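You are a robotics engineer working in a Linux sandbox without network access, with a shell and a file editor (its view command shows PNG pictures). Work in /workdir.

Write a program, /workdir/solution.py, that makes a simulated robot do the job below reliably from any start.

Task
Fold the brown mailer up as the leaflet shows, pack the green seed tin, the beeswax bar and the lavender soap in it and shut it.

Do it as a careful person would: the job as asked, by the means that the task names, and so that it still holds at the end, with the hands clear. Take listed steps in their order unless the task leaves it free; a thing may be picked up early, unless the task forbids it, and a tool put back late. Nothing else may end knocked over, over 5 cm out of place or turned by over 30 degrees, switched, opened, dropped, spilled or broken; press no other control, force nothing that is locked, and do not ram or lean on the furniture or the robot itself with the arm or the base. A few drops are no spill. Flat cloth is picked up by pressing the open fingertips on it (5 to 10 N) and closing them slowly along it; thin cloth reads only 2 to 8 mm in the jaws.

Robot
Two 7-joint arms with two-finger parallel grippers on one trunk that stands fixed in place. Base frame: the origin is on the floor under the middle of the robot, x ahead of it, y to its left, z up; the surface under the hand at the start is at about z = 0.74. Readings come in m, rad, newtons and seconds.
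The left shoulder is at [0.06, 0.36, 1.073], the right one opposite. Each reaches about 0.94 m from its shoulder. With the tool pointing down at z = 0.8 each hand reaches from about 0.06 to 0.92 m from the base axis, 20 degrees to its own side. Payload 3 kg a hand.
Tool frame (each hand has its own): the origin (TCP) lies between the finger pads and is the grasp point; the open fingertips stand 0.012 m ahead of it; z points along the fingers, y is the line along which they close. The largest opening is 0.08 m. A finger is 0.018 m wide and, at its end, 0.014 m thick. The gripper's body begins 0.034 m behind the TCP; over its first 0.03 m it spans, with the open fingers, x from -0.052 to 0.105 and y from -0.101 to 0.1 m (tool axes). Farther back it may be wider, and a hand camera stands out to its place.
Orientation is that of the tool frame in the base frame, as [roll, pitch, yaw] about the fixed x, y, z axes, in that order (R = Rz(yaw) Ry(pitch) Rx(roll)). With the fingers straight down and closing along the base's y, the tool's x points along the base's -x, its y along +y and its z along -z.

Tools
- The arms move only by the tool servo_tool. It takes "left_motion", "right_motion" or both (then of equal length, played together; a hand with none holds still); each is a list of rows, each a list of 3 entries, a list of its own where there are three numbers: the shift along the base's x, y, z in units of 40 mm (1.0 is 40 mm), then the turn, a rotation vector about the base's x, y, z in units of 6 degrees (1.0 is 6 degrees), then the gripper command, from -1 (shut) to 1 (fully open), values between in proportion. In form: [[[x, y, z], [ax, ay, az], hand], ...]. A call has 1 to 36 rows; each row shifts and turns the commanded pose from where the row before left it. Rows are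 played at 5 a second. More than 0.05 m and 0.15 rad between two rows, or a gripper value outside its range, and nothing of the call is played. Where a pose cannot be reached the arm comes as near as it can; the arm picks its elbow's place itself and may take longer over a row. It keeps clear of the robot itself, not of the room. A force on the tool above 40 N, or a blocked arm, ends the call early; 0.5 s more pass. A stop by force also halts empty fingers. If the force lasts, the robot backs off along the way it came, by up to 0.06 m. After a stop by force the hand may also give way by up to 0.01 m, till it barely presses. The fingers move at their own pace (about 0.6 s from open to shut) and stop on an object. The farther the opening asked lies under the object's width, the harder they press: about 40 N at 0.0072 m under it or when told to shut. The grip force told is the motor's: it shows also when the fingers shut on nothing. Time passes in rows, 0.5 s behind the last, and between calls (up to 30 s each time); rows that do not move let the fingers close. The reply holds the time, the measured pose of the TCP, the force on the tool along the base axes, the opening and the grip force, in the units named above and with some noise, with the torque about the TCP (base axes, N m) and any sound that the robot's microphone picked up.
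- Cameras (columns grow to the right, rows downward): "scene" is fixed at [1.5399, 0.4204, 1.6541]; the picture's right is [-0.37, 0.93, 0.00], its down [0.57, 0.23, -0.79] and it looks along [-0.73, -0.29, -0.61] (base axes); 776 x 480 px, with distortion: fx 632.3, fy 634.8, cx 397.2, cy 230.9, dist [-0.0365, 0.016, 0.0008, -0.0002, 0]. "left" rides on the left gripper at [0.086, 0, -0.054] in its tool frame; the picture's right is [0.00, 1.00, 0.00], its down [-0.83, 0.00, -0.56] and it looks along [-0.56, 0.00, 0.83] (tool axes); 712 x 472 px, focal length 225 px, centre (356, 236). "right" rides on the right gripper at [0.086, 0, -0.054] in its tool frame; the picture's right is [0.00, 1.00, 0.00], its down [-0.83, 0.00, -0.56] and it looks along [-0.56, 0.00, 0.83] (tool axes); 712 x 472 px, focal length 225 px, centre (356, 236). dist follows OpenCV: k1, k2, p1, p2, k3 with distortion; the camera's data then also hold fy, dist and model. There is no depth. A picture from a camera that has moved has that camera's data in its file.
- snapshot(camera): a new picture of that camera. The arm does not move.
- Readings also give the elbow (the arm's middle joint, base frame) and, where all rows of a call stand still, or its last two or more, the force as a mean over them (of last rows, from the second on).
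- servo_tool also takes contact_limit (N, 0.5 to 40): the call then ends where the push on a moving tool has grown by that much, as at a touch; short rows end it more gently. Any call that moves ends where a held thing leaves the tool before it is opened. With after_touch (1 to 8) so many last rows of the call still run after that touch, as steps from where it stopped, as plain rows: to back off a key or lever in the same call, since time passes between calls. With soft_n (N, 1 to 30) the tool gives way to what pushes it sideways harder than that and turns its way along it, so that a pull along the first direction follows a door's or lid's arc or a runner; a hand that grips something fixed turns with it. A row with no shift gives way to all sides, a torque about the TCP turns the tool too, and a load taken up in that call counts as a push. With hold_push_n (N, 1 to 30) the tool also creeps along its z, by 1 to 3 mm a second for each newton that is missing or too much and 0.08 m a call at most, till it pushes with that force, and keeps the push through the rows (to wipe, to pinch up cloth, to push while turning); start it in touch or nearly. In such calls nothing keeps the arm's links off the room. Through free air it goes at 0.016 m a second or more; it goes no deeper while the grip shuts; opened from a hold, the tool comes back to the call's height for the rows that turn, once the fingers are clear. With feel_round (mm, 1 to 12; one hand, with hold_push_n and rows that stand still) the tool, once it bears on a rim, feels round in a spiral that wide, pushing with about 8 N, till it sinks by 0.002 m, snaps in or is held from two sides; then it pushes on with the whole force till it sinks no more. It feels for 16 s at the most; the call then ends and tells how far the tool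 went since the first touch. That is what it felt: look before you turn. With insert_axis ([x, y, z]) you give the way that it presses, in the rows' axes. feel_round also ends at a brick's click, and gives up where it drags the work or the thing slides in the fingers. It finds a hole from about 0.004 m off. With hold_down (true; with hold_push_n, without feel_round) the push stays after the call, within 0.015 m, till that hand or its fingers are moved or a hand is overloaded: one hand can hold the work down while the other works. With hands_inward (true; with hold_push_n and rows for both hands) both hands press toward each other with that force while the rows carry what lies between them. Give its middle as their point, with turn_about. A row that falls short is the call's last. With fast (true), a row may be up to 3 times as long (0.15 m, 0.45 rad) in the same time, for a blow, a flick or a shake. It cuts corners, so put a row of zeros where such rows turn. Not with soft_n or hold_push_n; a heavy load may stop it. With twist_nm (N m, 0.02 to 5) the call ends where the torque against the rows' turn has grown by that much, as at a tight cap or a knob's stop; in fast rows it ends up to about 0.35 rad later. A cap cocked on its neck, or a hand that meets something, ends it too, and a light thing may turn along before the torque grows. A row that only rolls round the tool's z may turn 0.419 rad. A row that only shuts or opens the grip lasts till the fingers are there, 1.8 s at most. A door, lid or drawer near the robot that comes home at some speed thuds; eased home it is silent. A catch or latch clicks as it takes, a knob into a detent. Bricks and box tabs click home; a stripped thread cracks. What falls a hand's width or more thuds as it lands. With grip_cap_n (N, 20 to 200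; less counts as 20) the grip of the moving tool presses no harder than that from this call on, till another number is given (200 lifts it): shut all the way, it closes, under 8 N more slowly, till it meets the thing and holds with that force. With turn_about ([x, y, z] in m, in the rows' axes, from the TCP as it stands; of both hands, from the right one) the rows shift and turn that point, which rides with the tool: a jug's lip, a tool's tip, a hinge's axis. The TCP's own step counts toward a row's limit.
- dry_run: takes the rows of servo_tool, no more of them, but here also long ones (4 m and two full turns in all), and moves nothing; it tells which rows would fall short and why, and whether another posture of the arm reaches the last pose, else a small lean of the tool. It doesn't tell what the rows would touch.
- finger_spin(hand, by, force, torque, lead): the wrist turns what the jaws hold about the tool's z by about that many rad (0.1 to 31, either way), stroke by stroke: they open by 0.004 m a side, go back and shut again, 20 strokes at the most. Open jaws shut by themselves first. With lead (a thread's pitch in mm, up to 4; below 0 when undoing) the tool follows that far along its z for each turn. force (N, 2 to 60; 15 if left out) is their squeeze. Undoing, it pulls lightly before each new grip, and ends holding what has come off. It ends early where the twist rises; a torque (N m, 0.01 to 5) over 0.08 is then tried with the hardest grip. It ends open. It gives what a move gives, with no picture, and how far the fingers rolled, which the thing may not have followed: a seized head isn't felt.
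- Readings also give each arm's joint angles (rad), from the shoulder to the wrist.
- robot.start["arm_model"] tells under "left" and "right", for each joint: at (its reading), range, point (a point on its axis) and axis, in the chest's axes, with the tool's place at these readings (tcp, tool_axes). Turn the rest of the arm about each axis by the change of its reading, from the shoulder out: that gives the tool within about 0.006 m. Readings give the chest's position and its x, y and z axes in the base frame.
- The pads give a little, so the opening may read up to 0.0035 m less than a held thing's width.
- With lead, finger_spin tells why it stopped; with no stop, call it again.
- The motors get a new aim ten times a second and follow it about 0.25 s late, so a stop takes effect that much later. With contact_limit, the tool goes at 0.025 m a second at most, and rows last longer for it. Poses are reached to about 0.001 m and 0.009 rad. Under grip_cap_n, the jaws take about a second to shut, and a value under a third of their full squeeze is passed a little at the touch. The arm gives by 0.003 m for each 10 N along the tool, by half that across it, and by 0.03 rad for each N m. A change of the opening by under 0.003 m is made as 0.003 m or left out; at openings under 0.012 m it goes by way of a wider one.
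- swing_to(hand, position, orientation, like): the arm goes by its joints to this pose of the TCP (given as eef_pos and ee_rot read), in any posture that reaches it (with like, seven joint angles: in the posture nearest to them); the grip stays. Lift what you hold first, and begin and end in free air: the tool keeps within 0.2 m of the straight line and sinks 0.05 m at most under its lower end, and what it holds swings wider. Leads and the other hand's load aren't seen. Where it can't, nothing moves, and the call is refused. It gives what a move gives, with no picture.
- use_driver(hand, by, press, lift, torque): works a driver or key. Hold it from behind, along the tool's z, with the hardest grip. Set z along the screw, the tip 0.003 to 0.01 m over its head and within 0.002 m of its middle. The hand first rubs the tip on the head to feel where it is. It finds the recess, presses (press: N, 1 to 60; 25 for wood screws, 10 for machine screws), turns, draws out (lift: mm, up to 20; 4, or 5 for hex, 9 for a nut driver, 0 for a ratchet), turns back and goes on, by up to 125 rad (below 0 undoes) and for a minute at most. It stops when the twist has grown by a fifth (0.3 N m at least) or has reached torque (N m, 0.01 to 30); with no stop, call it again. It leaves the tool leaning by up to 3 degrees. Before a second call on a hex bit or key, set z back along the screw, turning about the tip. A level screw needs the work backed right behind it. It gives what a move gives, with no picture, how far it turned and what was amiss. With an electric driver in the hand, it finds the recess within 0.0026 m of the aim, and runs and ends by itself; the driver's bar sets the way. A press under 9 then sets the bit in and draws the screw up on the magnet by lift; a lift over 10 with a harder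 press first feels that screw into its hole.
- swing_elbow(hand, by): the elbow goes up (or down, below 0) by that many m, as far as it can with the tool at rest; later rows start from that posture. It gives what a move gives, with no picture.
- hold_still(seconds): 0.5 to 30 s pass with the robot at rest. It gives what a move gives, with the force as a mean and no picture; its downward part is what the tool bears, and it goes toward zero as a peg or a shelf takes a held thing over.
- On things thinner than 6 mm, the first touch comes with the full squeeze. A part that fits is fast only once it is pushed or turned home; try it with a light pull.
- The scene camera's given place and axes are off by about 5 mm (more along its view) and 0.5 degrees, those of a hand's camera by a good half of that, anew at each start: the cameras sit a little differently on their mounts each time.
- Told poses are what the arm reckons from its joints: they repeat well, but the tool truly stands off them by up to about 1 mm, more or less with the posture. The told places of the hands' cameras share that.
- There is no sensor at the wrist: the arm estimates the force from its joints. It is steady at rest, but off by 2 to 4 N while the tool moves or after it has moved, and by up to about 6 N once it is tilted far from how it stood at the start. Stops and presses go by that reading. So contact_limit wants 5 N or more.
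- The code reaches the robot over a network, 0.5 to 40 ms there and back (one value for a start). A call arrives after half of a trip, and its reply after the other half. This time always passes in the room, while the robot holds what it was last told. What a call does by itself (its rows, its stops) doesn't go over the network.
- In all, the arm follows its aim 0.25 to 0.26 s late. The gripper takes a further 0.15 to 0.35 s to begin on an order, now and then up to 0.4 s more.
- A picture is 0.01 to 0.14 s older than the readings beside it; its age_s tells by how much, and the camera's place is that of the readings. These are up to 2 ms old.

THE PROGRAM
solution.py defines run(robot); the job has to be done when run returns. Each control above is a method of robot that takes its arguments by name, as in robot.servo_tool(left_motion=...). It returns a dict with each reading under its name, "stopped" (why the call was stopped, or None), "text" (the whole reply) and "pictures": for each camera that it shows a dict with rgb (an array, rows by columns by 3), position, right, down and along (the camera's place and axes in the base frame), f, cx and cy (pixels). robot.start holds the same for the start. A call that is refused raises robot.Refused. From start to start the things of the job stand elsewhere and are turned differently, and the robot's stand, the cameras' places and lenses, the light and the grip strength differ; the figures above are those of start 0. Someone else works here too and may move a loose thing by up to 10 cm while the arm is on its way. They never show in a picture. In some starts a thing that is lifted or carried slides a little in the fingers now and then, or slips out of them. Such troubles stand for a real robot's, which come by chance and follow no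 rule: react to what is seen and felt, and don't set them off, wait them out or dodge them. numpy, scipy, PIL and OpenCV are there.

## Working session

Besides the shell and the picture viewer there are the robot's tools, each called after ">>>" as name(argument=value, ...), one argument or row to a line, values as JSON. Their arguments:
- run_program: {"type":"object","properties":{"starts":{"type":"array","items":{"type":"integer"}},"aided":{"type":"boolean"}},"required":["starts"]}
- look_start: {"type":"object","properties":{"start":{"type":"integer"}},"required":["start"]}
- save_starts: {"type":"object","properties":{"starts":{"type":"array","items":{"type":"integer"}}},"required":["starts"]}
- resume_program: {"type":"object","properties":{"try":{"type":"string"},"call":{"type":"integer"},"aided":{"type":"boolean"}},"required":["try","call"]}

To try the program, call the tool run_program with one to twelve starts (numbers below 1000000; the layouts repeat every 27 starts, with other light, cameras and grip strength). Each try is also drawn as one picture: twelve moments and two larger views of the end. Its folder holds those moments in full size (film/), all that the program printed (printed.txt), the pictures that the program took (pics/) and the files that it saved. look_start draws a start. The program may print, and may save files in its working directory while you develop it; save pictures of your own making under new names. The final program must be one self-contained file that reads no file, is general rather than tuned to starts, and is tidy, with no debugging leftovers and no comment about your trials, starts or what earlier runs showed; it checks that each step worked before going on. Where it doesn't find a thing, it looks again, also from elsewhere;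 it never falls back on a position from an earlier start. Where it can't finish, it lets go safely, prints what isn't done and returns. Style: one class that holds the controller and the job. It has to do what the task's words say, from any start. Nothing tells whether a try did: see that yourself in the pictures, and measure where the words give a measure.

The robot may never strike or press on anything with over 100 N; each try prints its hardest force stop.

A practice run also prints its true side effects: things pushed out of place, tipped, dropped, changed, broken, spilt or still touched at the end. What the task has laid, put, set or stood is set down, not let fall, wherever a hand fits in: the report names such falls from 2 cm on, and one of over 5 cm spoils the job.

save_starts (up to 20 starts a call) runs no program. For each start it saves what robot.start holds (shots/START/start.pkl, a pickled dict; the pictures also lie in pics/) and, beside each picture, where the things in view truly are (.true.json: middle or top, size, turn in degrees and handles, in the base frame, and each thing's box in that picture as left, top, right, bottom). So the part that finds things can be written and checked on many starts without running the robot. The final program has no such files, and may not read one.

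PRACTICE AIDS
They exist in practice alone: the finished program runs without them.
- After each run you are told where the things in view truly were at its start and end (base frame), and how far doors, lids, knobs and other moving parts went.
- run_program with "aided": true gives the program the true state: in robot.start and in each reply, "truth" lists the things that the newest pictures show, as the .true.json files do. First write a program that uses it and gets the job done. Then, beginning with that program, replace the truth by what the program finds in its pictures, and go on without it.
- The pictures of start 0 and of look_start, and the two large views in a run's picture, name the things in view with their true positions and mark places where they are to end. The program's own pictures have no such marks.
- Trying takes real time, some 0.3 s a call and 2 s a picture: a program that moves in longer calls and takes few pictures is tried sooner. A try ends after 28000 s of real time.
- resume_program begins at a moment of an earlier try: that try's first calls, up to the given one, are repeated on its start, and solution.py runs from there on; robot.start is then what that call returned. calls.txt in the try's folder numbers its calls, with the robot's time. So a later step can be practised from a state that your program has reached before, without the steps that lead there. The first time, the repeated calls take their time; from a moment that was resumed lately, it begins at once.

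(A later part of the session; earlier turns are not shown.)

```bash
cd /workdir && cat src/f_fold.py
```

```text
    # ------------------------------------------------------------------ poses about the mailer

    @staticmethod
    def finger_extent(axes, normal):
        """How far the shut fingertips reach from their middle along a direction."""
        return 9.6 * abs(normal @ axes[:, 0]) + 12 * abs(normal @ axes[:, 1])

    @staticmethod
    def on_wall(side, angle, radius, lean, x=0.0, camera=None, extent=8.0):
        """Fingertips against the outside of the front (-1) or back (1) wall, at a radius from its crease."""
        y = 51.5 + radius * cos(angle) + 1.5 * sin(angle) + extent * cos(lean)
        z = 1.5 + radius * sin(angle) - 1.5 * cos(angle) - extent * sin(lean)
        return np.array([x, side * y, z]), down(90 * side if camera is None else camera, lean * side), 0

    def on_ear(self, side, wall, wall_angle, angle, radius, height, axes):
        """Fingertips against the outside of an ear of the front (-1) or back (1) wall."""
        up = np.array([0, wall * cos(wall_angle), sin(wall_angle)])
        inward = np.array([0, -wall * sin(wall_angle), cos(wall_angle)])
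        out = np.array([side, 0, 0])
        normal = out * sin(angle) - inward * cos(angle)
        touch = (side * 90, wall * 51.5, 1.5) + up * height + radius * (out * cos(angle) + inward * sin(angle))
        return touch + normal * (1.5 + self.finger_extent(axes, normal)), axes, 0

    @staticmethod
    def tilted(side, tilt, pose):
        """A pose carried along as one side of the mailer is raised about the opposite edge of its floor."""
        spin, edge = turn(y=-side * tilt), np.array([-side * 93, 0, 0])
        return (edge + spin @ (pose[0] - edge), spin @ pose[1], *pose[2:])

    def on_flap(self, side, outer, bend, radius, lean, deeper=0.0, tilt=0.0, y=0.0, gap=0.0, out=0.0):
        """The back of a finger against a side flap's inner wall, which is bent against its outer wall."""
        x, z = (93.3, 1.5) + sum(length * np.array([cos(angle), sin(angle)]) for length, angle in (
            (58, outer), (6.9, outer + bend / 2), (radius, outer + bend), (1.5, outer + bend - 90)))
        axes = down(-90, 0, side * lean)
        touch = self.tilted(side, tilt, (np.array([side * x, y, z]), axes))[0]
        return touch + deeper * axes[:, 2] + (12 + gap / 2) * np.array([side * cos(lean), 0, -sin(lean)]) + (side * out, 0, 0), axes, gap

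    @staticmethod
    def astride(side, x, z, gap, lean=0.0):
        """The jaws astride a side wall, with the outer finger's pad at x and z."""
        return np.array([side * (x - gap / 2 * cos(lean)), 0, z + gap / 2 * sin(lean)]), down(-90, 0, side * lean)

    @staticmethod
    def on_lid(angle, height):
        """A point up the lid, which stands at an angle, and the ways up it and out of its inside."""
        up = np.array([0, -sin(angle - 1.5), cos(angle - 1.5)])
        return (0, 53, 59.5) + height * up, up, np.array([0, -up[2], up[1]])

    def on_wing(self, side, angle, height, radius, lid, swivel, out=0.0):
        """A corner of the fingertips against the outside of a wing."""
        point, _, forward = self.on_lid(lid, height)
        outward = np.array([side, 0, 0])
        normal = outward * sin(angle) - forward * cos(angle)
        axes = turn(z=side * swivel) @ down(90 - 90 * side, 0, 42 * side)
        corner = axes @ (np.tanh(4 * normal @ axes) * (9.6, 12, 0))
        touch = point + outward * (82 + out) + radius * (outward * cos(angle) + forward * sin(angle))
        return touch + corner + normal * (1.5 + self.finger_extent(axes, normal) - normal @ corner), axes, 0

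    def on_tuck(self, lid, angle, radius, lean, off=0.0, deeper=0.0):
        """An edge of the fingertips on the outside of the tuck flap."""
        _, along, inward = self.on_lid(lid + angle, 0)
        axes = down(-90, -lean)
        touch = self.on_lid(lid, 99.6)[0] + radius * along - (1.5 + off) * inward + (0, deeper, 0)
        return touch + axes @ (-9 * np.tanh(8 * inward @ axes[:, 0]), 0, 0.6), axes, 0

    def round_tuck(self, lid, angle):
        """The jaws on both faces of the tuck flap, from its left corner."""
        along = self.on_lid(lid + angle, 0)[1]
        return self.on_lid(lid, 99.6)[0] + 26 * along + (-58, 0, 0), turn(x=lid + angle - 1.5) @ down(0, 0, -55)

    def round_front(self, x, camera, lean=0.0, height=38.0):
        """The jaws on both faces of the front wall, from above."""
        angle = np.clip(self.angle("front"), 78, 92)
        return np.array([x, -51.5 - (height + 5) / np.tan(np.radians(angle)), height]), down(camera, angle - 90, lean)

    # ------------------------------------------------------------------ holding and moving the mailer

    def take_hold(self, hand, pose, *then, partner=()):
        """Close the jaws on card at the pose that a function gives, after a close look."""
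        def back(distance):
            tip, axes = pose()
            return tip - distance * axes[:, 2], axes, 36

        self.come(hand, raised(back(35), 35), pose(), *then, partner=partner)
        self.look()
        self.work(hand, back(35))
        if self.work(hand, pose(), step=8, contact_limit=7):
            raise RuntimeError("the fingers came down on the card")
        self.grip(hand, 0)
        if not 1.2 < self.opening(hand) < 14:
            raise RuntimeError("the jaws missed the card")

    def front_hold(self, hand):
        side = SIDE[hand]
        return self.round_front(-56 * side, 90 + 90 * side, -30 * side)

    @staticmethod
    def side_hold(hand):
        return np.array([-90.0 * SIDE[hand], -22, 42]), down(-90, -38)

    def settle(self, poses, outline, yaw):
        """Carry the mailer by its front wall to where these poses can be taken, unless they can be here."""
        yaw = self.yaw if abs(wrap(self.yaw - yaw - 5)) < 18 else yaw
        near = self.centre if yaw == self.yaw else np.array([max(self.work_place[0][0], 560 - yaw / 1.7), self.centre[1], 0])
        place, yaw = self.station(poses, outline, yaw, near, stay=35 * (yaw == self.yaw))
        if np.linalg.norm(place - self.centre) < 13 and yaw == self.yaw:
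            return
        by = wrap(yaw - self.yaw)
        options = []
        for hand, camera in itertools.product(HANDS, (0, 180)):
            tip, axes = self.round_front(0, camera)
            way = [((place - self.centre) * t @ turn(z=self.yaw) + turn(z=by * t) @ tip + 7 * UP, turn(z=by * t) @ axes)
                   for t in np.linspace(0, 1, 7)]
            cost = self.effort(hand, [self.world(pose) for pose in way])
            room = min(self.hand_room(*self.world(pose)) for pose in way)
            options.append((cost + 8 * max(0, 15 - room), hand, camera, way))
        _, hand, camera, way = min(options, key=lambda option: option[0])
        self.park(OTHER[hand], wide=True)
        self.take_hold(hand, lambda: self.round_front(0, camera), *way)
        tip, axes = self.aim[hand]
        by, start = wrap(yaw - self.yaw), self.centre
        way = [(start + (place - start) * t + turn(z=by * t) @ (tip - start), turn(z=by * t) @ axes) for t in np.linspace(0, 1, 7)]
        try:
            stop = self.go(hand, *[raised(pose, 7) for pose in way], way[-1], step=14, sweep=4)
        finally:
            by = turn_between(axes, self.pose(hand)[1])[2]
            self.state[:3] = *(self.pose(hand)[0] + turn(z=by) @ (start - tip))[:2], self.yaw + by
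        if stop:
            raise RuntimeError(stop)
        self.let_go(hand)
        self.park(*HANDS)
        self.look()

    # ------------------------------------------------------------------ laying the blank out

    def plan_work(self):
        """Choose where the blank is to lie, and map how far each cell of the table is out of the work's way."""
        circle = [(233 * cos(angle), 37 + 233 * sin(angle), 0) for angle in range(0, 360, 15)]
        poses = {"right": [(PIVOT, down(-90, -8)), self.on_wall(-1, 1, 68, 3, 30), self.on_wall(-1, 1, 66, 0, 30, 0),
                           self.on_wall(-1, 55, 45, 22, 30), self.on_wall(-1, 135, 45, 24, 30)],
                 "left": [(np.array([-25, 12, 6]), down(90, 22)), self.on_wall(1, 8, 215, 42)]}
        self.work_place = place, yaw = self.station(poses, circle, 0, np.array([560, self.centre[1], 0]), GOODS)
        pivot = place + turn(z=yaw) @ PIVOT
        drag = pivot - self.world((PIVOT, np.eye(3)))[0]
        free = np.any([self.footprint(drag * t) for t in np.linspace(0, 1, 5)], 0)
        free |= self.stencil([self.oblong(110, 420, 210)], place, yaw)
        free |= (np.linalg.norm(GRID - pivot[:2], axis=2) < 233) | self.stencil([self.oblong(220, 470, 20)], place, 0)
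        behind = (GRID[..., 0] > place[0]) & (np.abs(GRID[..., 1] - place[1]) < 200)
        self.siding = self.distance_to(free | behind)

    def lay_out(self):
        """Pin the blank with one fingertip, drag it to its place and push it round the pin with the other hand."""
        place, yaw = self.work_place
        goal = place + turn(z=yaw) @ PIVOT
        for _ in range(24):
            pivot = self.centre + turn(z=self.yaw) @ PIVOT
            drag, by = goal - pivot, wrap(yaw - self.yaw)
            there = np.linalg.norm(drag) < 16
            if there and abs(by) < 5:
                break
            hand = "right" if there or self.spare_reach("right", pivot, down(-90, -8)) > 12 else "left"
            axes = down(90 * SIDE[hand], 8 * SIDE[hand])
            if hand != self.pressing or np.linalg.norm(self.aim[hand][0] - pivot) > 32:
                if self.pressing:
                    self.lift_off(40)
                if self.aim[hand][0][2] > 60 or np.linalg.norm(self.aim[hand][0] - pivot) > 120:
                    self.park(OTHER[hand], wide=hand == "left")
                    pushes = [(goal + 200 * turn(z=angle)[:, 0], down(90)) for angle in (130, 80, 30) if hand == "right"]
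                    self.travel(hand, (pivot + 70 * UP, axes, 0), (pivot, axes), (goal, axes), partner=pushes)
                    self.look()
                pivot = self.centre + turn(z=self.yaw) @ PIVOT
                self.go(hand, (pivot + 30 * UP, axes), (pivot + 6 * UP, axes), step=15)
                self.press(hand, 9)
                self.look()
            elif there:
                self.push_round(1.1 * by)
            else:
                self.go(hand, (self.aim[hand][0] + drag * (1.15, 1.15, 0), axes), step=6)
                self.state[:2] += drag[:2]
                self.look()
        if self.pressing:
            self.lift_off(50)
        self.park(*HANDS)
        self.look()

    def push_round(self, by):
        """One stroke of the left fingertips on an edge of the blank, round the pin of the right ones."""
        sense = np.sign(by)
        pin = self.pose("right")[0] * (1, 1, 0)
        edges = (((188, -47), (0, -1), 70), ((-188, 47), (0, 1), 70), ((81, 224), (1, 0), 45), ((-137, -76), (-1, 0), 40),
                 ((101, -105.7), (0.07, -1), 20), ((-118, 191), (-0.3, 0.95), 14))
        other = self.spheres("right", self.joints("right"))
        options = []
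        for (point, normal, most), camera in itertools.product(edges, (60, 90, 120)):
            point, normal = (np.array([sense * x, y, 0]) @ turn(z=-self.yaw) for x, y in (point, normal))
            arm = self.centre + point - pin
            axes, way = down(camera), []
            for angle in np.linspace(0, np.clip(by, -most, most), int(min(abs(by), most) / 6) + 2):
                spin = turn(z=angle)
                tip = pin + spin @ (arm + normal * self.finger_extent(axes, spin @ normal)) + 1.2 * UP
                beside = abs(wrap(bearing(tip - pin) - camera)) < 75 and wrap(bearing(tip - pin) - bearing(pin - SHOULDER["left"]) - 60) > -8
                balls = np.vstack([self.hand_at(tip + rise * UP, axes) for rise in (0, 100)])
                room = min(self.hand_room(tip, axes), self.apart(balls, other).min(), np.hypot(*(tip - SHOULDER["left"])[:2]) - 315)
                if not beside or min(self.spare_reach("left", tip, axes), room) < 12:
                    break
                way.append((tip, axes, 0))
                reached = angle
            if len(way) > 1:
                options.append((abs(reached) - self.posture("left", way[::4] + way[-1:])[0] / 3, abs(reached), way, normal))
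        for _, angle, way, normal in sorted(options, key=lambda option: -option[0]):
            start, end = ((pose[0] + 10 * turn(z=turned) @ normal, *pose[1:]) for pose, turned in ((way[0], 0), (way[-1], sense * angle)))
            if self.routes("left", [raised(start, 50), start, *way[::4]]):
                break
        else:
            raise RuntimeError("no edge of the blank is in reach")
        self.travel("left", raised(start, 50), start, *way[::4])
        self.go("left", raised(start, 10), raised(start, 4), start, *way, end, raised(end, 20), (end[0] + (end[0] - pin) / 8 + 90 * UP, end[1]), step=12)
        by = 0.9 * sense * angle
        self.state[:3] = *(pin + turn(z=by) @ (self.centre - pin) - angle / 3.5 * turn(z=by / 2) @ normal)[:2], self.yaw + by
        self.look()

    # ------------------------------------------------------------------ front and back walls

    def pin(self, hand, x, y, axes, force, *then, partner=()):
        """Come over a point of the mailer, look, and press it on the table."""
        low = np.array([x, y, 11.0]), axes, 0
        self.come(hand, raised(low, 80), low, *then, partner=partner)
        self.look()
        self.work(hand, raised(low, 40), low, step=15)
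        self.press(hand, force)

    def fold_front(self):
        """Rub the front wall's edge up off the table, then get under it and bend it well past upright."""
        def rub(angle, radius=55):
            return self.on_wall(-1, angle, radius, -1, 30, 0, 12)

        def bend(angle, radius=45, lean=24):
            return self.on_wall(-1, angle, radius, lean, 30, extent=10)

        self.pin("left", -25, 12, down(90, 22), 19, partner=[rub(0.5), bend(35, 48, 20), bend(138)])
        if self.angle("front") < 6:
            self.come("right", raised(rub(0.5, 66), 60), rub(0.5), rub(28))
            self.look()
            self.work("right", raised(rub(0.5, 66), 10), rub(0.5, 66), step=12)
            self.work("right", rub(0.5), rub(0.5), *map(rub, (4, 8, 15, 22)), rub(28, 54), step=2.5)
            self.wait(3)
            self.work("right", rub(20, 57), rub(10, 70), raised(rub(10, 70), 40), step=6)
            self.expect({"front": 10})
        start = max(2, self.angle("front") - 20)
        way = [bend(*values) for values in ((2, 53.5, 3), (8, 53.5, 5), (16, 53.5, 8), (25, 52, 14), (35, 48, 20), (55, 45, 22),
                                            (75,), (90,), (105,), (120,), (130,), (138,)) if values[0] >= start]
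        outside = bend(start, 70, 3)
        self.come("right", raised(outside, 50), outside, *way[::3])
        self.work("right", raised(outside, 8), outside, step=12)
        self.work("right", *way, step=4.5)
        self.wait(6)
        self.work("right", *map(bend, (120, 100, 80, 60)), bend(60, 90), step=10)
< truncated lines 258-321 >
...S)
        self.look("front", "back", "lid")

    # ------------------------------------------------------------------ ears and side walls

    def fold_ears(self, side):
        """Hold the front wall with one hand and bend both ears of a side in with the other."""
        hand = "right" if side > 0 else "left"

        def back(angle, radius, height, swivel, lean_y, lean_x, wall):
            return self.on_ear(side, 1, wall, angle, radius, height, down(-90 + side * swivel, lean_y, side * lean_x))

        def front(angle, radius, height, lean_y, lean_x):
            return self.on_ear(side, -1, 87, angle, radius, height, down(-90, lean_y, side * lean_x))

        def beside(x, y, z, axes=down(-90 + side * 20, -2, 25 * side)):
            return np.array([side * x, y, z]), axes, 0

        behind = [beside(175, 30, 100), beside(160, 60, 30), beside(158, 81, 16), beside(135, 81, 15)]
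        backs = [back(*values) for values in (
            (15, 43, 14, 20, 0, 25, 85), (30, 41, 14, 15, 2, 25, 88), (45, 40, 14, 5, 0, 25, 88), (60, 39, 14, 0, -8, 25, 88),
            (75, 38, 15, 0, -13, 23, 88), (90, 36, 16, 0, -14, 20, 88), (120, 33, 18, 0, -14, 10, 83),
            (140, 31, 21, 0, -14, 5, 76), (155, 31, 23, 0, -12, 2, 70), (165, 31, 25, 0, -10, 0, 66))]
        fronts = [front(*values) for values in (
            (-28, 38, 24, -3, 18), (0, 36, 24, -3, 18), (30, 35, 24, -3, 20), (60, 34, 24, -3, 22), (90, 34, 24, -3, 22),
            (120, 33, 24, 0, 16), (140, 33, 26, 0, 12), (155, 33, 28, 2, 10), (165, 33, 29, 3, 8))]
        poses = self.roll_poses(side)
        poses[hand] += [behind[2], backs[-1], fronts[0]]
        self.settle(poses, FLAPS, -90)
        way = behind + backs[::3] + fronts[::4]
        self.take_hold(OTHER[hand], partial(self.front_hold, OTHER[hand]), partner=way)
        self.come(hand, *way)
        self.look()
        if self.angle(("back ear", side)) < 80:
            self.work(hand, *behind[1:], step=12)
            self.work(hand, *backs, step=7)
            self.wait(10)
            self.work(hand, *backs[7:4:-1], beside(120, 8, 25, down(-90, -14, 20 * side)), beside(135, -20, 75, fronts[0][1]), step=9)
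            self.expect({("back ear", side): 97, "back": 69})
        if self.angle(("front ear", side)) < 80:
            self.work(hand, raised(fronts[0], 50), fronts[0], step=15)
            self.work(hand, *fronts[1:], step=7)
            self.wait(10)
            self.work(hand, *fronts[6:3:-1], beside(120, -22, 30, fronts[4][1]), beside(135, -30, 100, fronts[4][1]), step=9)
            self.expect({("front ear", side): 98})
        self.let_go(OTHER[hand])
        self.park(*HANDS)
        self.look(("back ear", side), ("front ear", side), "back")

    def right_back_wall(self, hand):
        """Bending the ears has pushed the back wall out: pull it upright again by one of them."""
        side = -SIDE[hand]
        crease = np.array([0, 51.5, 1.5])

        def on_ear(wall):
            spin = turn(x=wall - 69)
            return crease + spin @ (side * 86, -9.5, 40.5), spin @ down(-90, 8)

        wall = self.angle("back")
        self.come(hand, (*raised(on_ear(wall), 55), 28), on_ear(wall), on_ear(97))
        self.work(hand, on_ear(wall), step=10)
        self.grip(hand, 0, 20)
        self.work(hand, *map(on_ear, np.linspace(wall, 97, 4)), step=4, sweep=4)
        self.wait(8)
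        self.grip(hand, 24)
        self.shift(hand, back=45, step=12)
        self.expect({"back": 85, ("back ear", side): 91})

    def roll_poses(self, side):
        hand = "right" if side > 0 else "left"
        return {hand: [self.on_flap(side, 0, 0, 56.4, 25, 10, 10, -22, out=15), self.astride(side, 96, 10, 20)],
                OTHER[hand]: [self.front_hold(OTHER[hand])]}

    def roll_side(self, side):
        """Stand a side flap up, roll it over the ears and press its tab into the slot in the floor."""
        hand = "right" if side > 0 else "left"
        holder, clicks = OTHER[hand], self.clicks
        self.settle(self.roll_poses(side), FLAPS, -90)
        self.take_hold(holder, partial(self.front_hold, holder), partner=self.roll_poses(side)[hand])
        if self.angle("back") < 82:
            self.right_back_wall(hand)

        def flap(*values, **named):
            return self.on_flap(side, *values, **named)

        under = flap(0, 0, 56.4, 25, 10, 10, -22, out=15)
        if self.angle(("outer", side)) < 25:
            self.come(hand, raised(under, 70), under, flap(60, 40, 44, 18), self.astride(side, 96, 10, 20))
            self.look()
            hold = self.local(self.aim[holder][0]), turn(z=-self.yaw) @ self.aim[holder][1]
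            self.move(**{hand: [self.world(under)], holder: [self.world(self.tilted(side, 10, hold))]}, step=12, sweep=2)
            lift = ((0, 0, 10, 10), (10, 2, 11, 7), (20, 8, 11, 3), (30, 15, 11, 0), (42, 24, 11, 0))
            self.move(**{hand: [self.world(flap(outer, bend, 56.4, 25, deeper, tilt, -22)) for outer, bend, deeper, tilt in lift],
                         holder: [self.world(self.tilted(side, values[3], hold)) for values in lift]}, step=6, sweep=1.2)
            over = ((52, 33, 22, -18), (62, 42, 18, -12), (75, 52, 12, -6), (88, 65, 6, 0), (92, 80, 3, 0))
            self.work(hand, *[flap(outer, bend, 44, lean, y=y) for outer, bend, lean, y in over], step=8)
            self.wait(5)
            self.work(hand, flap(75, 62, 44, 10), flap(60, 52, 44, 12), flap(45, 45, 44, 12), flap(45, 45, 44, 12, out=25), step=12)
        else:
            self.come(hand, raised(flap(35, 45, 44, 12, out=35), 80), self.astride(side, 96, 10, 20))
            self.work(hand, flap(35, 45, 44, 12, out=35), step=12)
        self.work(hand, flap(45, 45, 44, 12, out=25, gap=54), step=12)
        self.grip(hand, 54)
        self.work(hand, *[flap(outer, bend, 46, 12, gap=54) for outer, bend in ((50, 50), (62, 55), (78, 65), (88, 78))], step=8)
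        self.work(hand, self.astride(side, 103, 50, 54, 12), self.astride(side, 96.5, 48, 54, 12), step=4)
        for x, z, gap, lean in ((96.5, 38, 52, 6), (96.5, 30, 42, 0), (96.5, 24, 32, 0), (96, 21, 22, 0), (96, 21, 15, 0)):
            self.insist(hand, self.astride(side, x, z, gap, lean), step=4)
            self.grip(hand, gap)
        self.insist(hand, self.astride(side, 95.5, 21, 10), step=4)
        self.grip(hand, 0, 20)
        self.insist(hand, self.astride(side, 95.5, 9, 10), step=1.5)
        self.grip(hand, 24)
        upright = down(-90)
        self.work(hand, (np.array([side * 90, 0, 30]), upright), (np.array([side * 88, 0, 85]), upright), step=10)
        self.grip(hand, 0)
        square = {(part, side): 90 for part in ("outer", "top", "inner", "front ear", "back ear")}
        self.expect({**square, "front": 89, "back": 89})
        self.let_go(holder)
        self.work(hand, (np.array([side * 88, 0, 68]), upright), step=10)
        for z in (53, 49.5, 46.5):
            self.work(hand, (np.array([side * 88, 0, z]), upright), step=1.5)
            if self.clicks > clicks:
                self.locked.update(square)
                break
        self.work(hand, (np.array([side * 88, 0, 62]), upright), (np.array([side * 88, 0, 100]), upright), step=12)
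        self.park(*HANDS)
        self.look(("outer", side))

    def insist(self, hand, pose, **options):
        """Go to a pose about the mailer, also where the card slides in the jaws on the way."""
        for _ in range(4):
            if not self.work(hand, pose, **options):
                return

    # ------------------------------------------------------------------ the lid

    def fold_wing(self, side):
        """Hold the far side wall and bend a wing round until it springs back to just inside square."""
        hand = "right" if side > 0 else "left"
        lid = self.angle("lid")

        def wing(*values, **named):
            return self.on_wing(side, *values, **named)

        start = min(-25, self.angle(("wing", side)) - 25)
        behind = [wing(start, 48, 38, lid, 0, out=45), wing(start, 48, 38, lid, 0)]
        # A flat wing draws the lid forward at first; one that has been bent before only pushes it back.
        drawn = (4, 10, 12, 12, 2, -5, -9, -11) if self.angle(("wing", side)) < 45 else (0, 0, 0, 0, -6, -12, -17, -20)
        way = [wing(angle, height, radius, lid + by, swivel) for by, (angle, height, radius, swivel) in zip(drawn, (
            (10, 48, 38, 0), (30, 45, 37, -5), (55, 40, 35, -20), (90, 34, 33, -45),
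            (120, 30, 32, -62), (140, 30, 32, -72), (150, 30, 32, -78), (155, 30, 32, -79)))]
        self.settle({hand: [behind[0], way[3], way[-1]], OTHER[hand]: [self.side_hold(OTHER[hand])]}, BOX, -90)
        self.take_hold(OTHER[hand], partial(self.side_hold, OTHER[hand]), partner=behind + way[1::2])
        self.come(hand, (np.array([side * 200, -20, 140]), behind[0][1], 0), *behind, *way[1::2])
        self.look()
        self.work(hand, behind[0])
        self.work(hand, behind[1], *way, step=8)
        self.wait(10)
        clear = wing(75, 34, 38, lid + 2, -45)
        self.work(hand, way[5], way[4], wing(90, 34, 33, lid + 2, -45), clear, step=10)
        self.work(hand, (clear[0] + (side * 60, -60, 30), clear[1]))
        self.expect({("wing", side): 96})
        self.let_go(OTHER[hand], 32)
        self.park(*HANDS)
        self.look(("wing", side), "lid")

    def fold_tuck(self):
        """Take the tuck flap by its faces and turn it forward."""
        way = [self.round_tuck(*values) for values in ((-28, 25), (-30, 50), (-30, 75), (-30, 90), (-30, 100))]
        poses = [self.round_tuck(-17, 0), *way[::2]]
        self.settle({"left": poses, "right": [self.side_hold("right")]}, BOX, -90)
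        self.take_hold("right", partial(self.side_hold, "right"), partner=poses)
        self.take_hold("left", lambda: self.round_tuck(self.angle("lid"), self.angle("tuck")), *way[::2])
        self.work("left", *way, step=8, sweep=4.5)
        self.wait(8)
        self.work("left", self.round_tuck(-28, 80), self.round_tuck(-26, 60), step=8, sweep=4.5)
        self.let_go("left")
        self.expect({"tuck": 53})
        self.let_go("right", 32)
        self.park(*HANDS)
        self.look("tuck", "lid")

    def shut(self):
        """Bring the lid down with one hand, steady it with the other while the flap is tucked in, and press it home."""
        def stop(z, y=64.5):
            return np.array([0, y, z]), down(90, 2), 0

        def on_top(z):
            return np.array([0, -37, z]), down(-90, -25), 0

        self.settle({"right": [self.on_tuck(-17, 53, 30, 0, 50), self.on_tuck(52, 118, 30, 30), on_top(60)],
                     "left": [stop(11), stop(130, 100)]}, BOX, 0)
        lid, tuck = self.angle("lid"), self.angle("tuck")
        farther = [values for values in ((4, 70, 34, 0), (20, 76, 34, 0), (35, 78, 34, 0), (45, 78, 34, 10)) if values[0] > lid + 12]
        sweep = [self.on_tuck(*values) for values in ((lid, tuck, 34, 0), (lid + 8, tuck + 9, 34, 0), *farther, (50, 78, 32, 15))]
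        self.come("right", raised(self.on_tuck(lid, tuck, 30, 0, 15), 40), *sweep[::2], self.on_tuck(52, 118, 30, 30), on_top(60),
                  partner=[stop(130, 120), stop(11)])
        self.work("right", self.on_tuck(lid, tuck, 30, 0, 15))
        self.work("right", *sweep, step=8)
        self.expect({"lid": 52, "tuck": 62})
        self.come("left", stop(130, 120), stop(11))
        self.look("lid", "tuck")
        self.work("left", stop(90, 78), step=20)
        self.work("left", stop(44, 78), stop(44), stop(34), step=5)
        afresh = ((48, 50, 26, 10, 6), (48, 50, 34, 5, 6), (50, 62, 34, 5), (50, 78, 32, 15))
        self.work("right", *[self.on_tuck(*values) for values in afresh], step=5)
        lag = 0.0
        for values, z in (((52, 95, 30, 25), 34), ((52, 110, 30, 30), 34), ((52, 118, 30, 30), 34), ((52, 118, 30, 30), 34),
                          ((57, 117, 28, 30), 29.5), ((62, 115, 26, 30), 25), ((66, 113, 25, 30), 21.5), ((69, 111, 24, 30), 19)):
            self.move([self.world(stop(z))], [self.world(self.on_tuck(*values, deeper=lag))], step=4)
            give = {hand: self.local(self.pose(hand)[0]) - self.local(self.aim[hand][0]) for hand in HANDS}
            lag = give["left"][1] - give["right"][1]
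            if lag > 14:
                raise RuntimeError("the tuck flap does not give")
        toward = turn(z=self.yaw)[:, 1]
        self.shift("right", -18 * toward, step=4)
        self.shift("right", -22 * toward + 40 * UP, step=10)
        self.work("left", stop(11), step=3)
        self.work("right", on_top(110))
        self.work("right", on_top(85), step=8)
        self.work("right", on_top(60), step=2.5)
        self.work("left", stop(11, 72), stop(100, 85), step=20)
        self.wait(5)
        self.work("right", on_top(75), step=3)
        self.work("right", on_top(120))
        self.expect({"lid": 91, "tuck": 92})
        self.park(*HANDS)
        self.look("lid", "tuck")

    # ------------------------------------------------------------------ the job

    def steps(self):
        """The job in the leaflet's order: what each step is, how it is done, how to tell that it is, and the creases it works."""
        def laid_out():
            return abs(wrap(self.yaw - self.work_place[1])) < 9 and np.linalg.norm(self.centre - self.work_place[0]) < 25

        def within(low, high, *creases):
            return lambda: all(low < self.angle(crease) < high for crease in creases)

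        yield "finding the things", self.survey, lambda: self.siding is not None, ()
        yield "making room", self.clear_table, lambda: not self.in_the_way(), ()
        yield "laying the blank out", self.lay_out, laid_out, ()
        yield "raising the front wall", self.fold_front, within(68, 100, "front"), ("front",)
        yield "creasing the back wall", self.crease_back, within(28, 100, "back"), ("front", "back")
        yield "standing both walls up", self.fold_walls, within(79, 100, "front", "back"), ("front", "back", "lid")
        for side in (1, -1):
            ears = ("back ear", side), ("front ear", side)
            yield "folding the ears in", partial(self.fold_ears, side), within(84, 125, *ears), ("back", *ears)
        for side in (-1, 1):
            flap = ("outer", side), ("top", side), ("inner", side)
            yield "locking a side wall", partial(self.roll_side, side), partial(self.locked.issuperset, flap), ("back", *flap)
        for side in (1, -1):
            yield "folding a wing", partial(self.fold_wing, side), within(86, 115, ("wing", side)), ("lid", ("wing", side))
        yield "folding the tuck flap", self.fold_tuck, within(35, 90, "tuck"), ("lid", "tuck")
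        for name in PLACES:
            yield "packing the " + name, partial(self.pack, name), lambda name=name: name not in self.goods, ()
        yield "shutting the lid", self.shut, lambda: self.angle("lid") > 86 and self.angle("tuck") > 72, ("lid", "tuck")
```

```bash
cd /workdir && cat src/g_main.py src/e_goods.py && cat mock.py mall.sh
```

```text
    def survey(self):
        """Find the blank, the leaflet and the goods, and calibrate the cameras on the blank."""
        self.move(*[[raised(self.aim[hand], max(0, 330 - self.aim[hand][0][2]))] for hand in HANDS], step=40)
        views = self.snap("scene", *HANDS)
        for apart in (0, 260, 380):
            if apart:
                views += self.look_from(480, 0, apart, 135)
            if self.find_blank(views):
                break
        else:
            raise RuntimeError("the blank is not to be seen")
        x, y, _ = self.world((PIVOT, np.eye(3)))[0]
        views += self.look_from(max(x - 190, 380), y, 190, 135) + self.look_from(min(x + 50, 660), y, 190, 45)
        self.calibrate(views)
        covered = self.map_table(views)
        self.goods = {name: self.seek_good(name, views) for name in GOODS}
        self.map_clutter(covered)
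        self.plan_work()

    def recover(self, creases):
        """After a mishap, put down what is held, get both hands clear and look afresh."""
        if self.reply["stopped"]:
            self.aim = {hand: self.pose(hand) for hand in HANDS}
        self.pressing = None
        self.move(*[[self.pose(hand)] for hand in HANDS], step=4)
        low = sorted((hand for hand in HANDS if self.aim[hand][0][2] < 200), key=lambda hand: -self.aim[hand][0][2])
        for hand in low:
                if self.held and self.opening(hand) > 25 and self.gap[hand] == 0:
                    self.set_down(hand)
                else:
                    self.let_go(hand, max(self.gap[hand], self.opening(hand) + 16 * (self.opening(hand) > 1)), 80)
        if self.siding is None:
            return
            self.move(**{hand: [raised(self.aim[hand], 130 * (hand in low))] for hand in HANDS})
        self.park(*HANDS)
        self.look(*creases)
        if self.held:
            self.goods[self.held], self.held = self.seek_good(self.held, self.snap("scene", *HANDS)), None

    def attempt(self, name, work, done, creases):
        """Do a step until it is seen to be done; whatever goes wrong, get clear before the next try."""
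        for _ in range(4):
            for action in [work] + [partial(self.recover, creases)] * 3:
                try:
                    action()
                    break
                except Exception as trouble:
                    print(f"{name}: {trouble}")
            if done():
                return True
        return False

    def run(self):
        steps = list(self.steps())
        for index, step in enumerate(steps):
            if not self.attempt(*step):
                print("Not done: " + ", ".join(name for name, *_ in steps[index:]))
                return
        print("The mailer is folded, packed and shut.")


def run(robot):
    MailerJob(robot).run()
    # ------------------------------------------------------------------ choosing where to work

    def station(self, poses, outline, yaw, near, but=(), stay=0):
        """The place and turn of the mailer, close to these, at which the hands can take their poses.

        The poses (by hand) and the outline, which has to stay clear, are given about the mailer.
        """
        steps = np.arange(-240, 241, 12)
        places = near + np.array([(x, y, 0) for x in steps for y in steps])
        places = places[self.at(self.support, places) > 45]
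        options = []
        for turned in yaw + np.array([0, -10, 10, -20, 20]):
            spin = turn(z=turned)
            fit = np.minimum(self.room(places[:, None] + np.array(outline) @ spin.T, but).min(1) / 20, 1)
            for hand, way in poses.items():
                for tip, axes, *gap in way:
                    tips, axes = places + spin @ tip, spin @ axes
                    fit = np.min([fit, self.spare_reach(hand, tips, axes) / 25, self.hand_room(tips, axes, *gap, but=but) / 16,
                                  self.at(self.support, tips) / 25 + (tip[2] > 7)], 0)
            score = 100 * fit + self.at(self.support, places).clip(0, 120) / 2.5
            score -= np.linalg.norm((places - near) * (2, 1, 0), axis=1) / 8 + abs(turned - yaw) / 1.5
            score += stay * (turned == yaw) * (places == near).all(1)
            options.append((score.max(), places[score.argmax()], turned))
        return max(options, key=lambda option: option[0])[1:]

    # ------------------------------------------------------------------ the goods

    def grips(self, name, leans):
        """Ways to take one of the goods, the likeliest first: hand, world pose and the width in the jaws."""
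        centre, yaw = self.goods[name]
        size = GOODS[name][0]
        card = self.card_points()
        card = np.c_[card, np.zeros(len(card))][card[:, 2] > 8]
        options = []
        for quarter, lean, skew, inset in itertools.product(range(4), leans, (0, -12, 12, -24, 24), (0, 9, 16)):
            width, span = size[1 - quarter % 2], size[quarter % 2]
            gap = min(80, width + 22 + abs(skew) / 2)
            if lean > 0 and (quarter % 2 or skew or inset) or quarter % 2 and (abs(skew) > 12 or inset > span / 2 - 7):
                continue
            spin = turn(z=yaw + 90 * quarter)
            axes = spin @ turn(z=skew) @ down(0, 0, lean)
            tip = centre + spin @ (-inset, 0, 6.4 + 4.5 * sin(abs(lean))) + 5 * axes[:, 2] * (1, 1, 0)
            room = min(self.hand_room(tip, axes, gap, but=[name]), self.apart(self.hand_at(tip, axes, gap), card).min() if len(card) else 99)
            cost = 0.3 * abs(lean) + 0.6 * abs(skew) + inset + 8 * (quarter % 2) + 3 * max(0, 12 - room)
            for hand in HANDS:
                spare = self.spare_reach(hand, tip, axes)
                across = max(0, -SIDE[hand] * centre[1]) / 20
                options.append((cost + across + max(0, 25 - spare) ** 2 / 12, hand, (tip, axes, gap), width))
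        return sorted(options, key=lambda option: option[0])

    def pick(self, name, leans, then=()):
        """Take one of the goods with a hand that can then take these poses. Returns it, and its pose about the good."""
        later = {hand: self.effort(hand, then) if then else 0 for hand in HANDS}
        for _ in range(5):
            grips = self.grips(name, leans)
            options = [(cost + (later[hand] + self.effort(hand, [raised(pose, 70), pose])) / 3, hand, pose, width)
                       for side in HANDS for cost, hand, pose, width in [grip for grip in grips if grip[1] == side][:4]]
            _, hand, (tip, axes, gap), width = min(options, key=lambda option: option[0])
            centre, yaw = self.goods[name]
            hold = (tip - centre) @ turn(z=yaw), turn(z=-yaw) @ axes, gap

            def pose():
                centre, yaw = self.goods[name]
                return centre + turn(z=yaw) @ hold[0], turn(z=yaw) @ hold[1], gap

            self.park(OTHER[hand], wide=True)
            self.travel(hand, raised(pose(), 70), pose())
            if self.look_at_good(name, hand) > 25:
                continue
            self.go(hand, raised(pose(), 24), step=15)
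            if self.look_at_good(name, hand) < 6 and not self.go(hand, pose(), step=6, contact_limit=8) \
                    and self.look_at_good(name, hand) < 6:
                self.grip(hand, 0, 20)
                self.shift(hand, 12 * UP, step=6)
                if abs(self.opening(hand) - width + 1) < 4.5:
                    self.held = name
                    return hand, hold
                self.shift(hand, -12 * UP, step=6, contact_limit=6)
                self.grip(hand, gap)
            self.shift(hand, 70 * UP, step=15)
            self.look_at_good(name, hand)
        raise RuntimeError(f"could not take hold of the {name}")

    def still_held(self, hand, stop):
        """Check after a move that the jaws have not lost what they carry."""
        if self.opening(hand) < 25:
            raise RuntimeError(f"the {self.held} slipped out of the jaws")
        if stop:
            raise RuntimeError(stop)

    def set_down(self, hand):
        """Lower what a hand holds till it rests, let it go and rise."""
        tip, axes = self.aim[hand]
        self.go(hand, (np.array([*tip[:2], 4 + 4.5 * np.hypot(*axes[:2, 2])]), axes), step=4, contact_limit=6)
        self.grip(hand, self.opening(hand) + 16)
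        self.shift(hand, 60 * UP, step=15)

    def in_the_way(self):
        return [name for name, (centre, _) in self.goods.items() if self.at(self.siding, centre) < 30 or self.grips(name, (5,))[0][0] > 45]

    def clear_table(self):
        """Move the goods out of the way of the work; one that lies far off is drawn nearer first, if that helps."""
        for _ in range(2 * len(GOODS)):
            if not self.in_the_way():
                return
            name = min(self.in_the_way(), key=lambda name: np.linalg.norm(self.goods[name][0]))
            hand, hold = self.pick(name, (0, -15, -28, -36, -42))
            options = []
            for rank, spot in enumerate(self.spots(hand, lean=np.degrees(np.arccos(min(1, -hold[1][2, 2]))))):
                options += [(cost + 6 * rank, *more) for cost, *more in self.carries(hand, hold, spot)]
                if min(option[0] for option in options) < 40:
                    break
            _, way, place = min(options, key=lambda option: option[0])
            self.still_held(hand, self.go(hand, *way[:-1], raised(way[-1], 10), step=25))
            self.set_down(hand)
            self.goods[name], self.held = place, None
            self.look_at_good(name, hand)

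    def spots(self, hand, lean):
        """Free places for what a hand holds, the best first: beside the work and then, for a leaning hand, on the way there."""
        others = [np.linalg.norm(PLANE - centre, axis=2) - 84 for name, (centre, _) in self.goods.items() if name != self.held]
        reach, away = np.linalg.norm(GRID - SHOULDER[hand][:2], axis=2), np.linalg.norm(PLANE - self.work_place[0], axis=2)
        free = np.min([self.support - 38, self.room(PLANE, GOODS) - 90, *others], 0)
        beside = np.min([free, self.siding - 40, reach - 330 - 9 * lean, 740 - reach, 420 - away], 0).clip(None, 4) - (reach + 2 * away) / 300
        nearer = np.minimum(free, 690 - reach).clip(None, 4) - np.linalg.norm(PLANE - self.goods[self.held][0], axis=2) / 100
        for score in [beside] * 4 + [nearer] * 2:
            if score is beside and lean > 10 and score.max() < -5 or score is nearer and lean < 10:
                continue
            spot = PLANE[np.unravel_index(score.argmax(), score.shape)]
            yield spot + 3 * self.at(self.footprint(), spot) * UP
            score[np.linalg.norm(PLANE - spot, axis=2) < 60] = -np.inf

    def carries(self, hand, hold, spot):
        """Ways to carry what a hand holds low over the table to a spot: cost, poses, and how it then lies."""
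        centre, yaw = self.goods[self.held]
        around = self.surroundings(hand)
        bend = (self.work_place[0] - (centre + spot) / 2) * (np.linalg.norm(spot - centre) > 250)
        for by in sorted(range(-180, 181, 30), key=abs):
            way = []
            for t, rise in [(t, 36) for t in np.linspace(0, 1, 10)] + [(1, 0), (1, 60)]:
                spin = turn(z=yaw + by * np.clip(2 * t - 0.2, 0, 1))
                way.append((centre + (spot - centre) * t + 2 * t * (1 - t) * bend + spin @ hold[0] + rise * UP, spin @ hold[1]))
            room = min(self.hand_room(tip, axes, hold[2] - 10) for tip, axes in way[1:])
            cost = abs(by) / 15 + (1000 - room if room < 8 else self.follow(hand, self.joints(hand), way, around)[0])
            yield cost, way[:-1], (spot, yaw + by)
            if cost < 15:
                return

    def pack(self, name):
        """Put one of the goods in the mailer, unless it lies there; from then on it is part of it."""
        def inside():
            return (np.abs(self.local(self.goods[name][0])[:2]) < (64, 30)).all()

        if not inside():
            self.put_in(name)
        if inside():
            del self.goods[name]

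    def put_in(self, name):
        """Set one of the goods down in the mailer and slide it to its place, clear of the next one."""
        side, release, rest = PLACES[name]
        width = GOODS[name][0][1]
        axes = down(-90, -5)
        over, low = (np.array([release, -4.0, 100]), axes), (np.array([release, 1, 17 if side else 22.5]), axes)
        start, end = (release - side * (width / 2 + 22), rest - side * (width / 2 + 12))
        slide = [(np.array([x, 1, 17]), axes) for x in (start, end, end - side * 8)]
        hand, _ = self.pick(name, (5,), [self.world(pose) for pose in (raised(over, 50), low, *slide[:2])])
        self.still_held(hand, self.shift(hand, 70 * UP, step=20))
        self.come(hand, (np.array([release, -45.0, 105]), axes), over, low)
        self.look()
        self.still_held(hand, self.work(hand, over, raised(low, 20), step=15))
        self.work(hand, low, step=5, contact_limit=8)
        self.grip(hand, width + 7)
        self.work(hand, raised(low, 15), step=5)
        if side:
            self.work(hand, raised(slide[0], 15), step=10)
            self.grip(hand, 0)
            self.work(hand, *slide, step=5)
        self.work(hand, (np.array([0, -4, 70]), axes), (np.array([0, -4, 120]), axes), step=20)
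        self.goods[name], self.held = (self.centre + turn(z=self.yaw) @ (rest, 0, 3), self.yaw + 90), None
        self.look_at_good(name, hand)
        self.shift(hand, turn(z=self.yaw) @ (0, -30, 30))

import pickle,sys,time,inspect,os,json,warnings
os.environ['OMP_NUM_THREADS']=os.environ['OPENBLAS_NUM_THREADS']='1'
from job import *
from t0 import truth
np.set_printoptions(precision=0,suppress=True,linewidth=200); cv2.setNumThreads(1)
class Refused(Exception): pass
class Fake:
    Refused=Refused
    def __init__(s,S):
        s.start=S; s.q={h:np.array(S[h+'_joint angles']) for h in HANDS}; s.gap={h:80. for h in HANDS}; s.hold={h:0 for h in HANDS}
        s.cmd={}; s.calls=0; s.t=0; s.w={}
    def bind(s,j):
        assert len(j.spheres("left",s.q["left"]))-len(j.hand_spheres())==ARM
        s.j=j
        for h in HANDS: s.sync(h)
        j.reply=s.out(); j.aim={h:j.pose(h) for h in HANDS}
    def sync(s,h):
        F=s.j.chain(h,s.q[h])[7]; s.cmd[h]=(F[:3,3]-TIP*F[:3,2],F[:3,:3])
    trace=None
    def out(s,hs=()):
        if s.trace and s.step.startswith(s.trace):
            w='<'.join(f"{f[0].f_code.co_name}:{f[0].f_lineno}" for f in s.stack() if f[0].f_code.co_name not in('move','go','work','come','attempt','run','shift','grip') and f[0].f_code.co_filename.endswith('job.py'))
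            for h in hs:
                F=s.j.chain(h,s.q[h])[7]; print('   ',h[0],F[:3,3],f"cam {bearing(F[:3,0]):.0f} lean {np.degrees(np.arccos(min(1,-F[2,2]))):.0f}",s.q[h]*100,w)
        o={'stopped':None,'text':'heard: click','clock':s.t}
        for h in HANDS:
            F=s.j.chain(h,s.q[h])[7]
            o[h+'_eef_pos']=(F[:3,3]-TIP*F[:3,2]+TABLE*UP)/1000; o[h+'_ee_rot']=Rotation.from_matrix(F[:3,:3]).as_euler('xyz')
            o[h+'_joint angles']=s.q[h].copy(); o[h+'_finger_gap']=max(s.gap[h],s.hold[h])/1000; o[h+'_wrist_force']=[0,0,0]
        return o
    def note(s,k,v,tag=''):
        if v<s.w.get(k,(1e9,))[0]:
            s.w[k]=(v,tag+'<'.join(f"{f.function}:{f.lineno}" for f in [inspect.getframeinfo(x[0],0) for x in s.stack()] if f.function not in('move','go','work','come','attempt','run','shift','grip') and f.filename.endswith('job.py')) if v<s.lim[k] else '')
    lim={'arms':4,'room':3,'miss':-2,'link':15,'joint':-1,'card':0}
    def stack(s):
        f=sys._getframe(); o=[]
        while f: o.append((f,)); f=f.f_back
        return o
    def check(s,hs,swing=False):
        j=s.j; B={h:j.spheres(h,s.q[h],max(s.gap[h],s.hold[h])) for h in HANDS}
        n=len(j.hand_spheres()); D=np.linalg.norm(B['left'][:,None,:3]-B['right'][:,:3],axis=2)-B['left'][:,3:]-B['right'][:,3]
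        nm=['upper']*4+['elbow']*3+['fore']*3+['bar']*4+['bulge']+['w6']*2+['body']*14+['finger']*6+['cam']*2+['box']*3+['wrist']*4
        a,b=np.unravel_index(D.argmin(),D.shape); s.note('arms',D.min(),f'L{nm[a]}-R{nm[b]} ')
        for h in hs:
            b=B[h]
            if j.clutter is not None: s.note('room',(j.room(b[:,:3],GOODS if 'pick' in [f[0].f_code.co_name for f in s.stack()] or s.step in('making room',) else ())-b[:,3]).min())
            card=j.card_points(); card=np.c_[card,np.zeros(len(card))]
            cols=np.array([(*SHOULDER[side][:2], z, 70) for side in HANDS for z in (20, 100, 180)])
            for tag,v,o in(('table',b[:-n,2]-b[:-n,3],0),('card',j.apart(b[2:-n],card),2),('col',j.apart(b[2:],cols),2)): s.note('link',v.min(),f'{h[0]}{nm[o+v.argmin()]}-{tag} ')
            if swing: s.note('card',j.apart(b,card).min())
            v=100*np.abs(s.q[h]-j.limits).min(0); s.note('joint',v.min(),f'{h[0]}{v.argmin()+1} ')
    def servo_tool(s,left_motion=None,right_motion=None,**kw):
        M={h:m for h,m in zip(HANDS,(left_motion,right_motion)) if m}; n=len(next(iter(M.values()))); acc=0
        assert n<=36 and all(len(m)==n for m in M.values())
        s.calls+=1; s.t+=n*.2+.5
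        for i in range(n):
            for h in M:
                d,a,g=M[h][i]; d=np.array(d)*40; a=np.array(a)*6
                assert np.linalg.norm(d)<=50 and np.linalg.norm(a)<=8.59 and -1<=g<=1,(d,a,g)
                p,R=s.cmd[h]; s.cmd[h]=(p+d,turn(*a)@R); acc+=np.linalg.norm(d)+3*np.linalg.norm(a); g=(g+1)*40
                if g==0 and s.gap[h]>0:
                    fs={f[0].f_code.co_name:f[0] for f in s.stack()}
                    s.hold[h]=fs['pick'].f_locals['width'] if 'pick' in fs else 3 if 'take_hold' in fs else 0
                if g>s.hold[h]: s.hold[h]=0
                s.gap[h]=g
            if acc>25 or i==n-1:
                acc=0
                for h in M:
                    p,R=s.cmd[h]
                    if 'hold_push_n' in kw: p=p+R[:,2]*(p[2]+TIP*R[2,2]-3)/-R[2,2]; s.cmd[h]=(p,R)
                    s.q[h],miss=s.j.solve(h,(p+TIP*R[:,2],R),s.q[h]); s.note('miss',-miss)
                s.check(M)
        return s.out(M)
    def swing_to(s,hand,position,orientation,like):
        R=Rotation.from_euler('xyz',orientation).as_matrix(); p=np.array(position)*1000-TABLE*UP
        q,miss=s.j.solve(hand,(p+TIP*R[:,2],R),np.array(like)); q0=s.q[hand]; s.calls+=1; s.t+=4
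        if miss>3: raise Refused('reach')
        for t in np.linspace(0.1,1,10): s.q[hand]=q0+(q-q0)*t; s.check([hand],True)
        s.sync(hand); return s.out([hand])
    def hold_still(s,seconds): s.calls+=1; s.t+=seconds; return s.out()
class Mock(MailerJob):
    def survey(s):
        T=truth(s.n); f=f'shots/{s.n}/maps.pkl'; m=T['brown mailer']; s.state[:3]=*np.array(m['centre'][:2])*1000,m['yaw']
        for n in GOODS: s.goods[n]=(np.array([*T[n]['centre'][:2],0])*1000,T[n]['yaw'])
        if not os.path.exists(f):
            V=[s.view(c,p) for c,p in s.robot.start['pictures'].items()]; cov=s.map_table(V); s.map_clutter(cov)
            pickle.dump((s.leaflet,s.support,s.clutter),open(f,'wb'))
        s.leaflet,s.support,s.clutter=pickle.load(open(f,'rb'))
        if 'mailer leaflet' in T:
            l=T['mailer leaflet']; s.leaflet=(np.array([*l['centre'][:2],0])*1000-turn(z=l['yaw'])@[0,96.5,0],l['yaw'])
        if s.n not in(4,12):
            s.support=s.distance_to((GRID[...,0]<215)|(GRID[...,1]>s.leaflet[0][1]+420)); s.clutter=s.distance_to(GRID[...,0]>1010)
        if s.var:
            g=np.random.default_rng(s.var); s.lid=g.uniform(-31,-17); st=s.state.copy()
            for _ in range(200):
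                s.state[:3]=st[:3]+(*g.uniform(-25,25,2),g.uniform(-12,12))
                if s.room(s.card_points()).min()>4: break
            else: s.state[:]=st
            name=list(GOODS)[g.integers(3)]; c0,y0=s.goods[name]; D=s.distance_to(s.footprint())
            for _ in range(200):
                a=g.uniform(0,360); c=c0+g.uniform(30,100)*np.array([cos(a),sin(a),0])
                if min(s.at(D,c),s.room(c,[name]),s.at(s.support,c))>42 and min(np.linalg.norm(c[:2]-SHOULDER[h][:2]) for h in HANDS)<max(840,min(np.linalg.norm(c0[:2]-SHOULDER[h][:2]) for h in HANDS)): s.goods[name]=c,y0+g.uniform(-30,30); break
        x,y,_=s.world((PIVOT,np.eye(3)))[0]
        s.move(*[[raised(s.aim[h],max(0,330-s.aim[h][0][2]))] for h in HANDS],step=40)
        for ahead,camera in((max(x-190,380),135),(min(x+50,660),45)):
            s.move(*[[(np.array([ahead,y+190*SIDE[h],330]),down(camera*SIDE[h]))] for h in HANDS],step=40)
        s.plan_work()
    def look(s,*c):
        s.looks+=1
        if s.var and c==('front','back','lid'): s.expect({'lid':s.lid})
    def look_at_good(s,*a): s.looks+=.33; return 0
    def check_packed(s,*a): pass
    def attempt(s,name,work,done,creases):
        r=s.robot; r.w={}; r.step=name; t=time.time(); c=r.calls; err=''
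        try: work()
        except (RuntimeError,ValueError,Refused) as e:
            import traceback; err=f' FAIL {e} '+'<'.join(f"{f.name}:{f.lineno}" for f in traceback.extract_tb(e.__traceback__)[:0:-1] if f.name not in('move','go','work','come'))
        bad=' '.join(f"{k}={v[0]:.0f}[{v[1]}]" for k,v in r.w.items() if v[0]<r.lim[k])
        if bad or err or s.verbose or not done(): print(f"{s.var or s.n:2} {name[:22]:22} {s.state[:3]} c{r.calls-c} {time.time()-t:.0f}s {bad}{err}{'' if done() else ' NOTDONE'}",flush=True)
        return not err
if __name__=='__main__':
    v='-v' in sys.argv; Fake.trace=tuple(a[2:] for a in sys.argv if a.startswith('-t')); Fake.step=''
    for n in [int(a) for a in sys.argv[1:] if a.isdigit()] or range(27):
        r=Fake(pickle.load(open(f'shots/{n%27}/start.pkl','rb'))); j=Mock(r); j.n=n%27; j.var=n*(n>26); j.looks=0; j.verbose=v; r.bind(j); t=time.time()
        import io,contextlib,builtins,job
        job.print=lambda *a:None
        j.run(); print(f"{n:2} == calls {r.calls} looks {j.looks:.0f} robot {r.t:.0f}s cpu {time.time()-t:.0f}s",flush=True)
#!/bin/bash
# mall.sh [first [last]]
cd /workdir; ./build.sh; a=${1:-0}; b=${2:-26}
python3 mock.py $(seq $a 2 $b) > /tmp/m1.txt 2>&1 & python3 mock.py $(seq $((a+1)) 2 $b) > /tmp/m2.txt 2>&1; wait; cat /tmp/m1.txt /tmp/m2.txt | grep -v ' == ' | sort -n -s -k1,1 | cut -c1-250
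```

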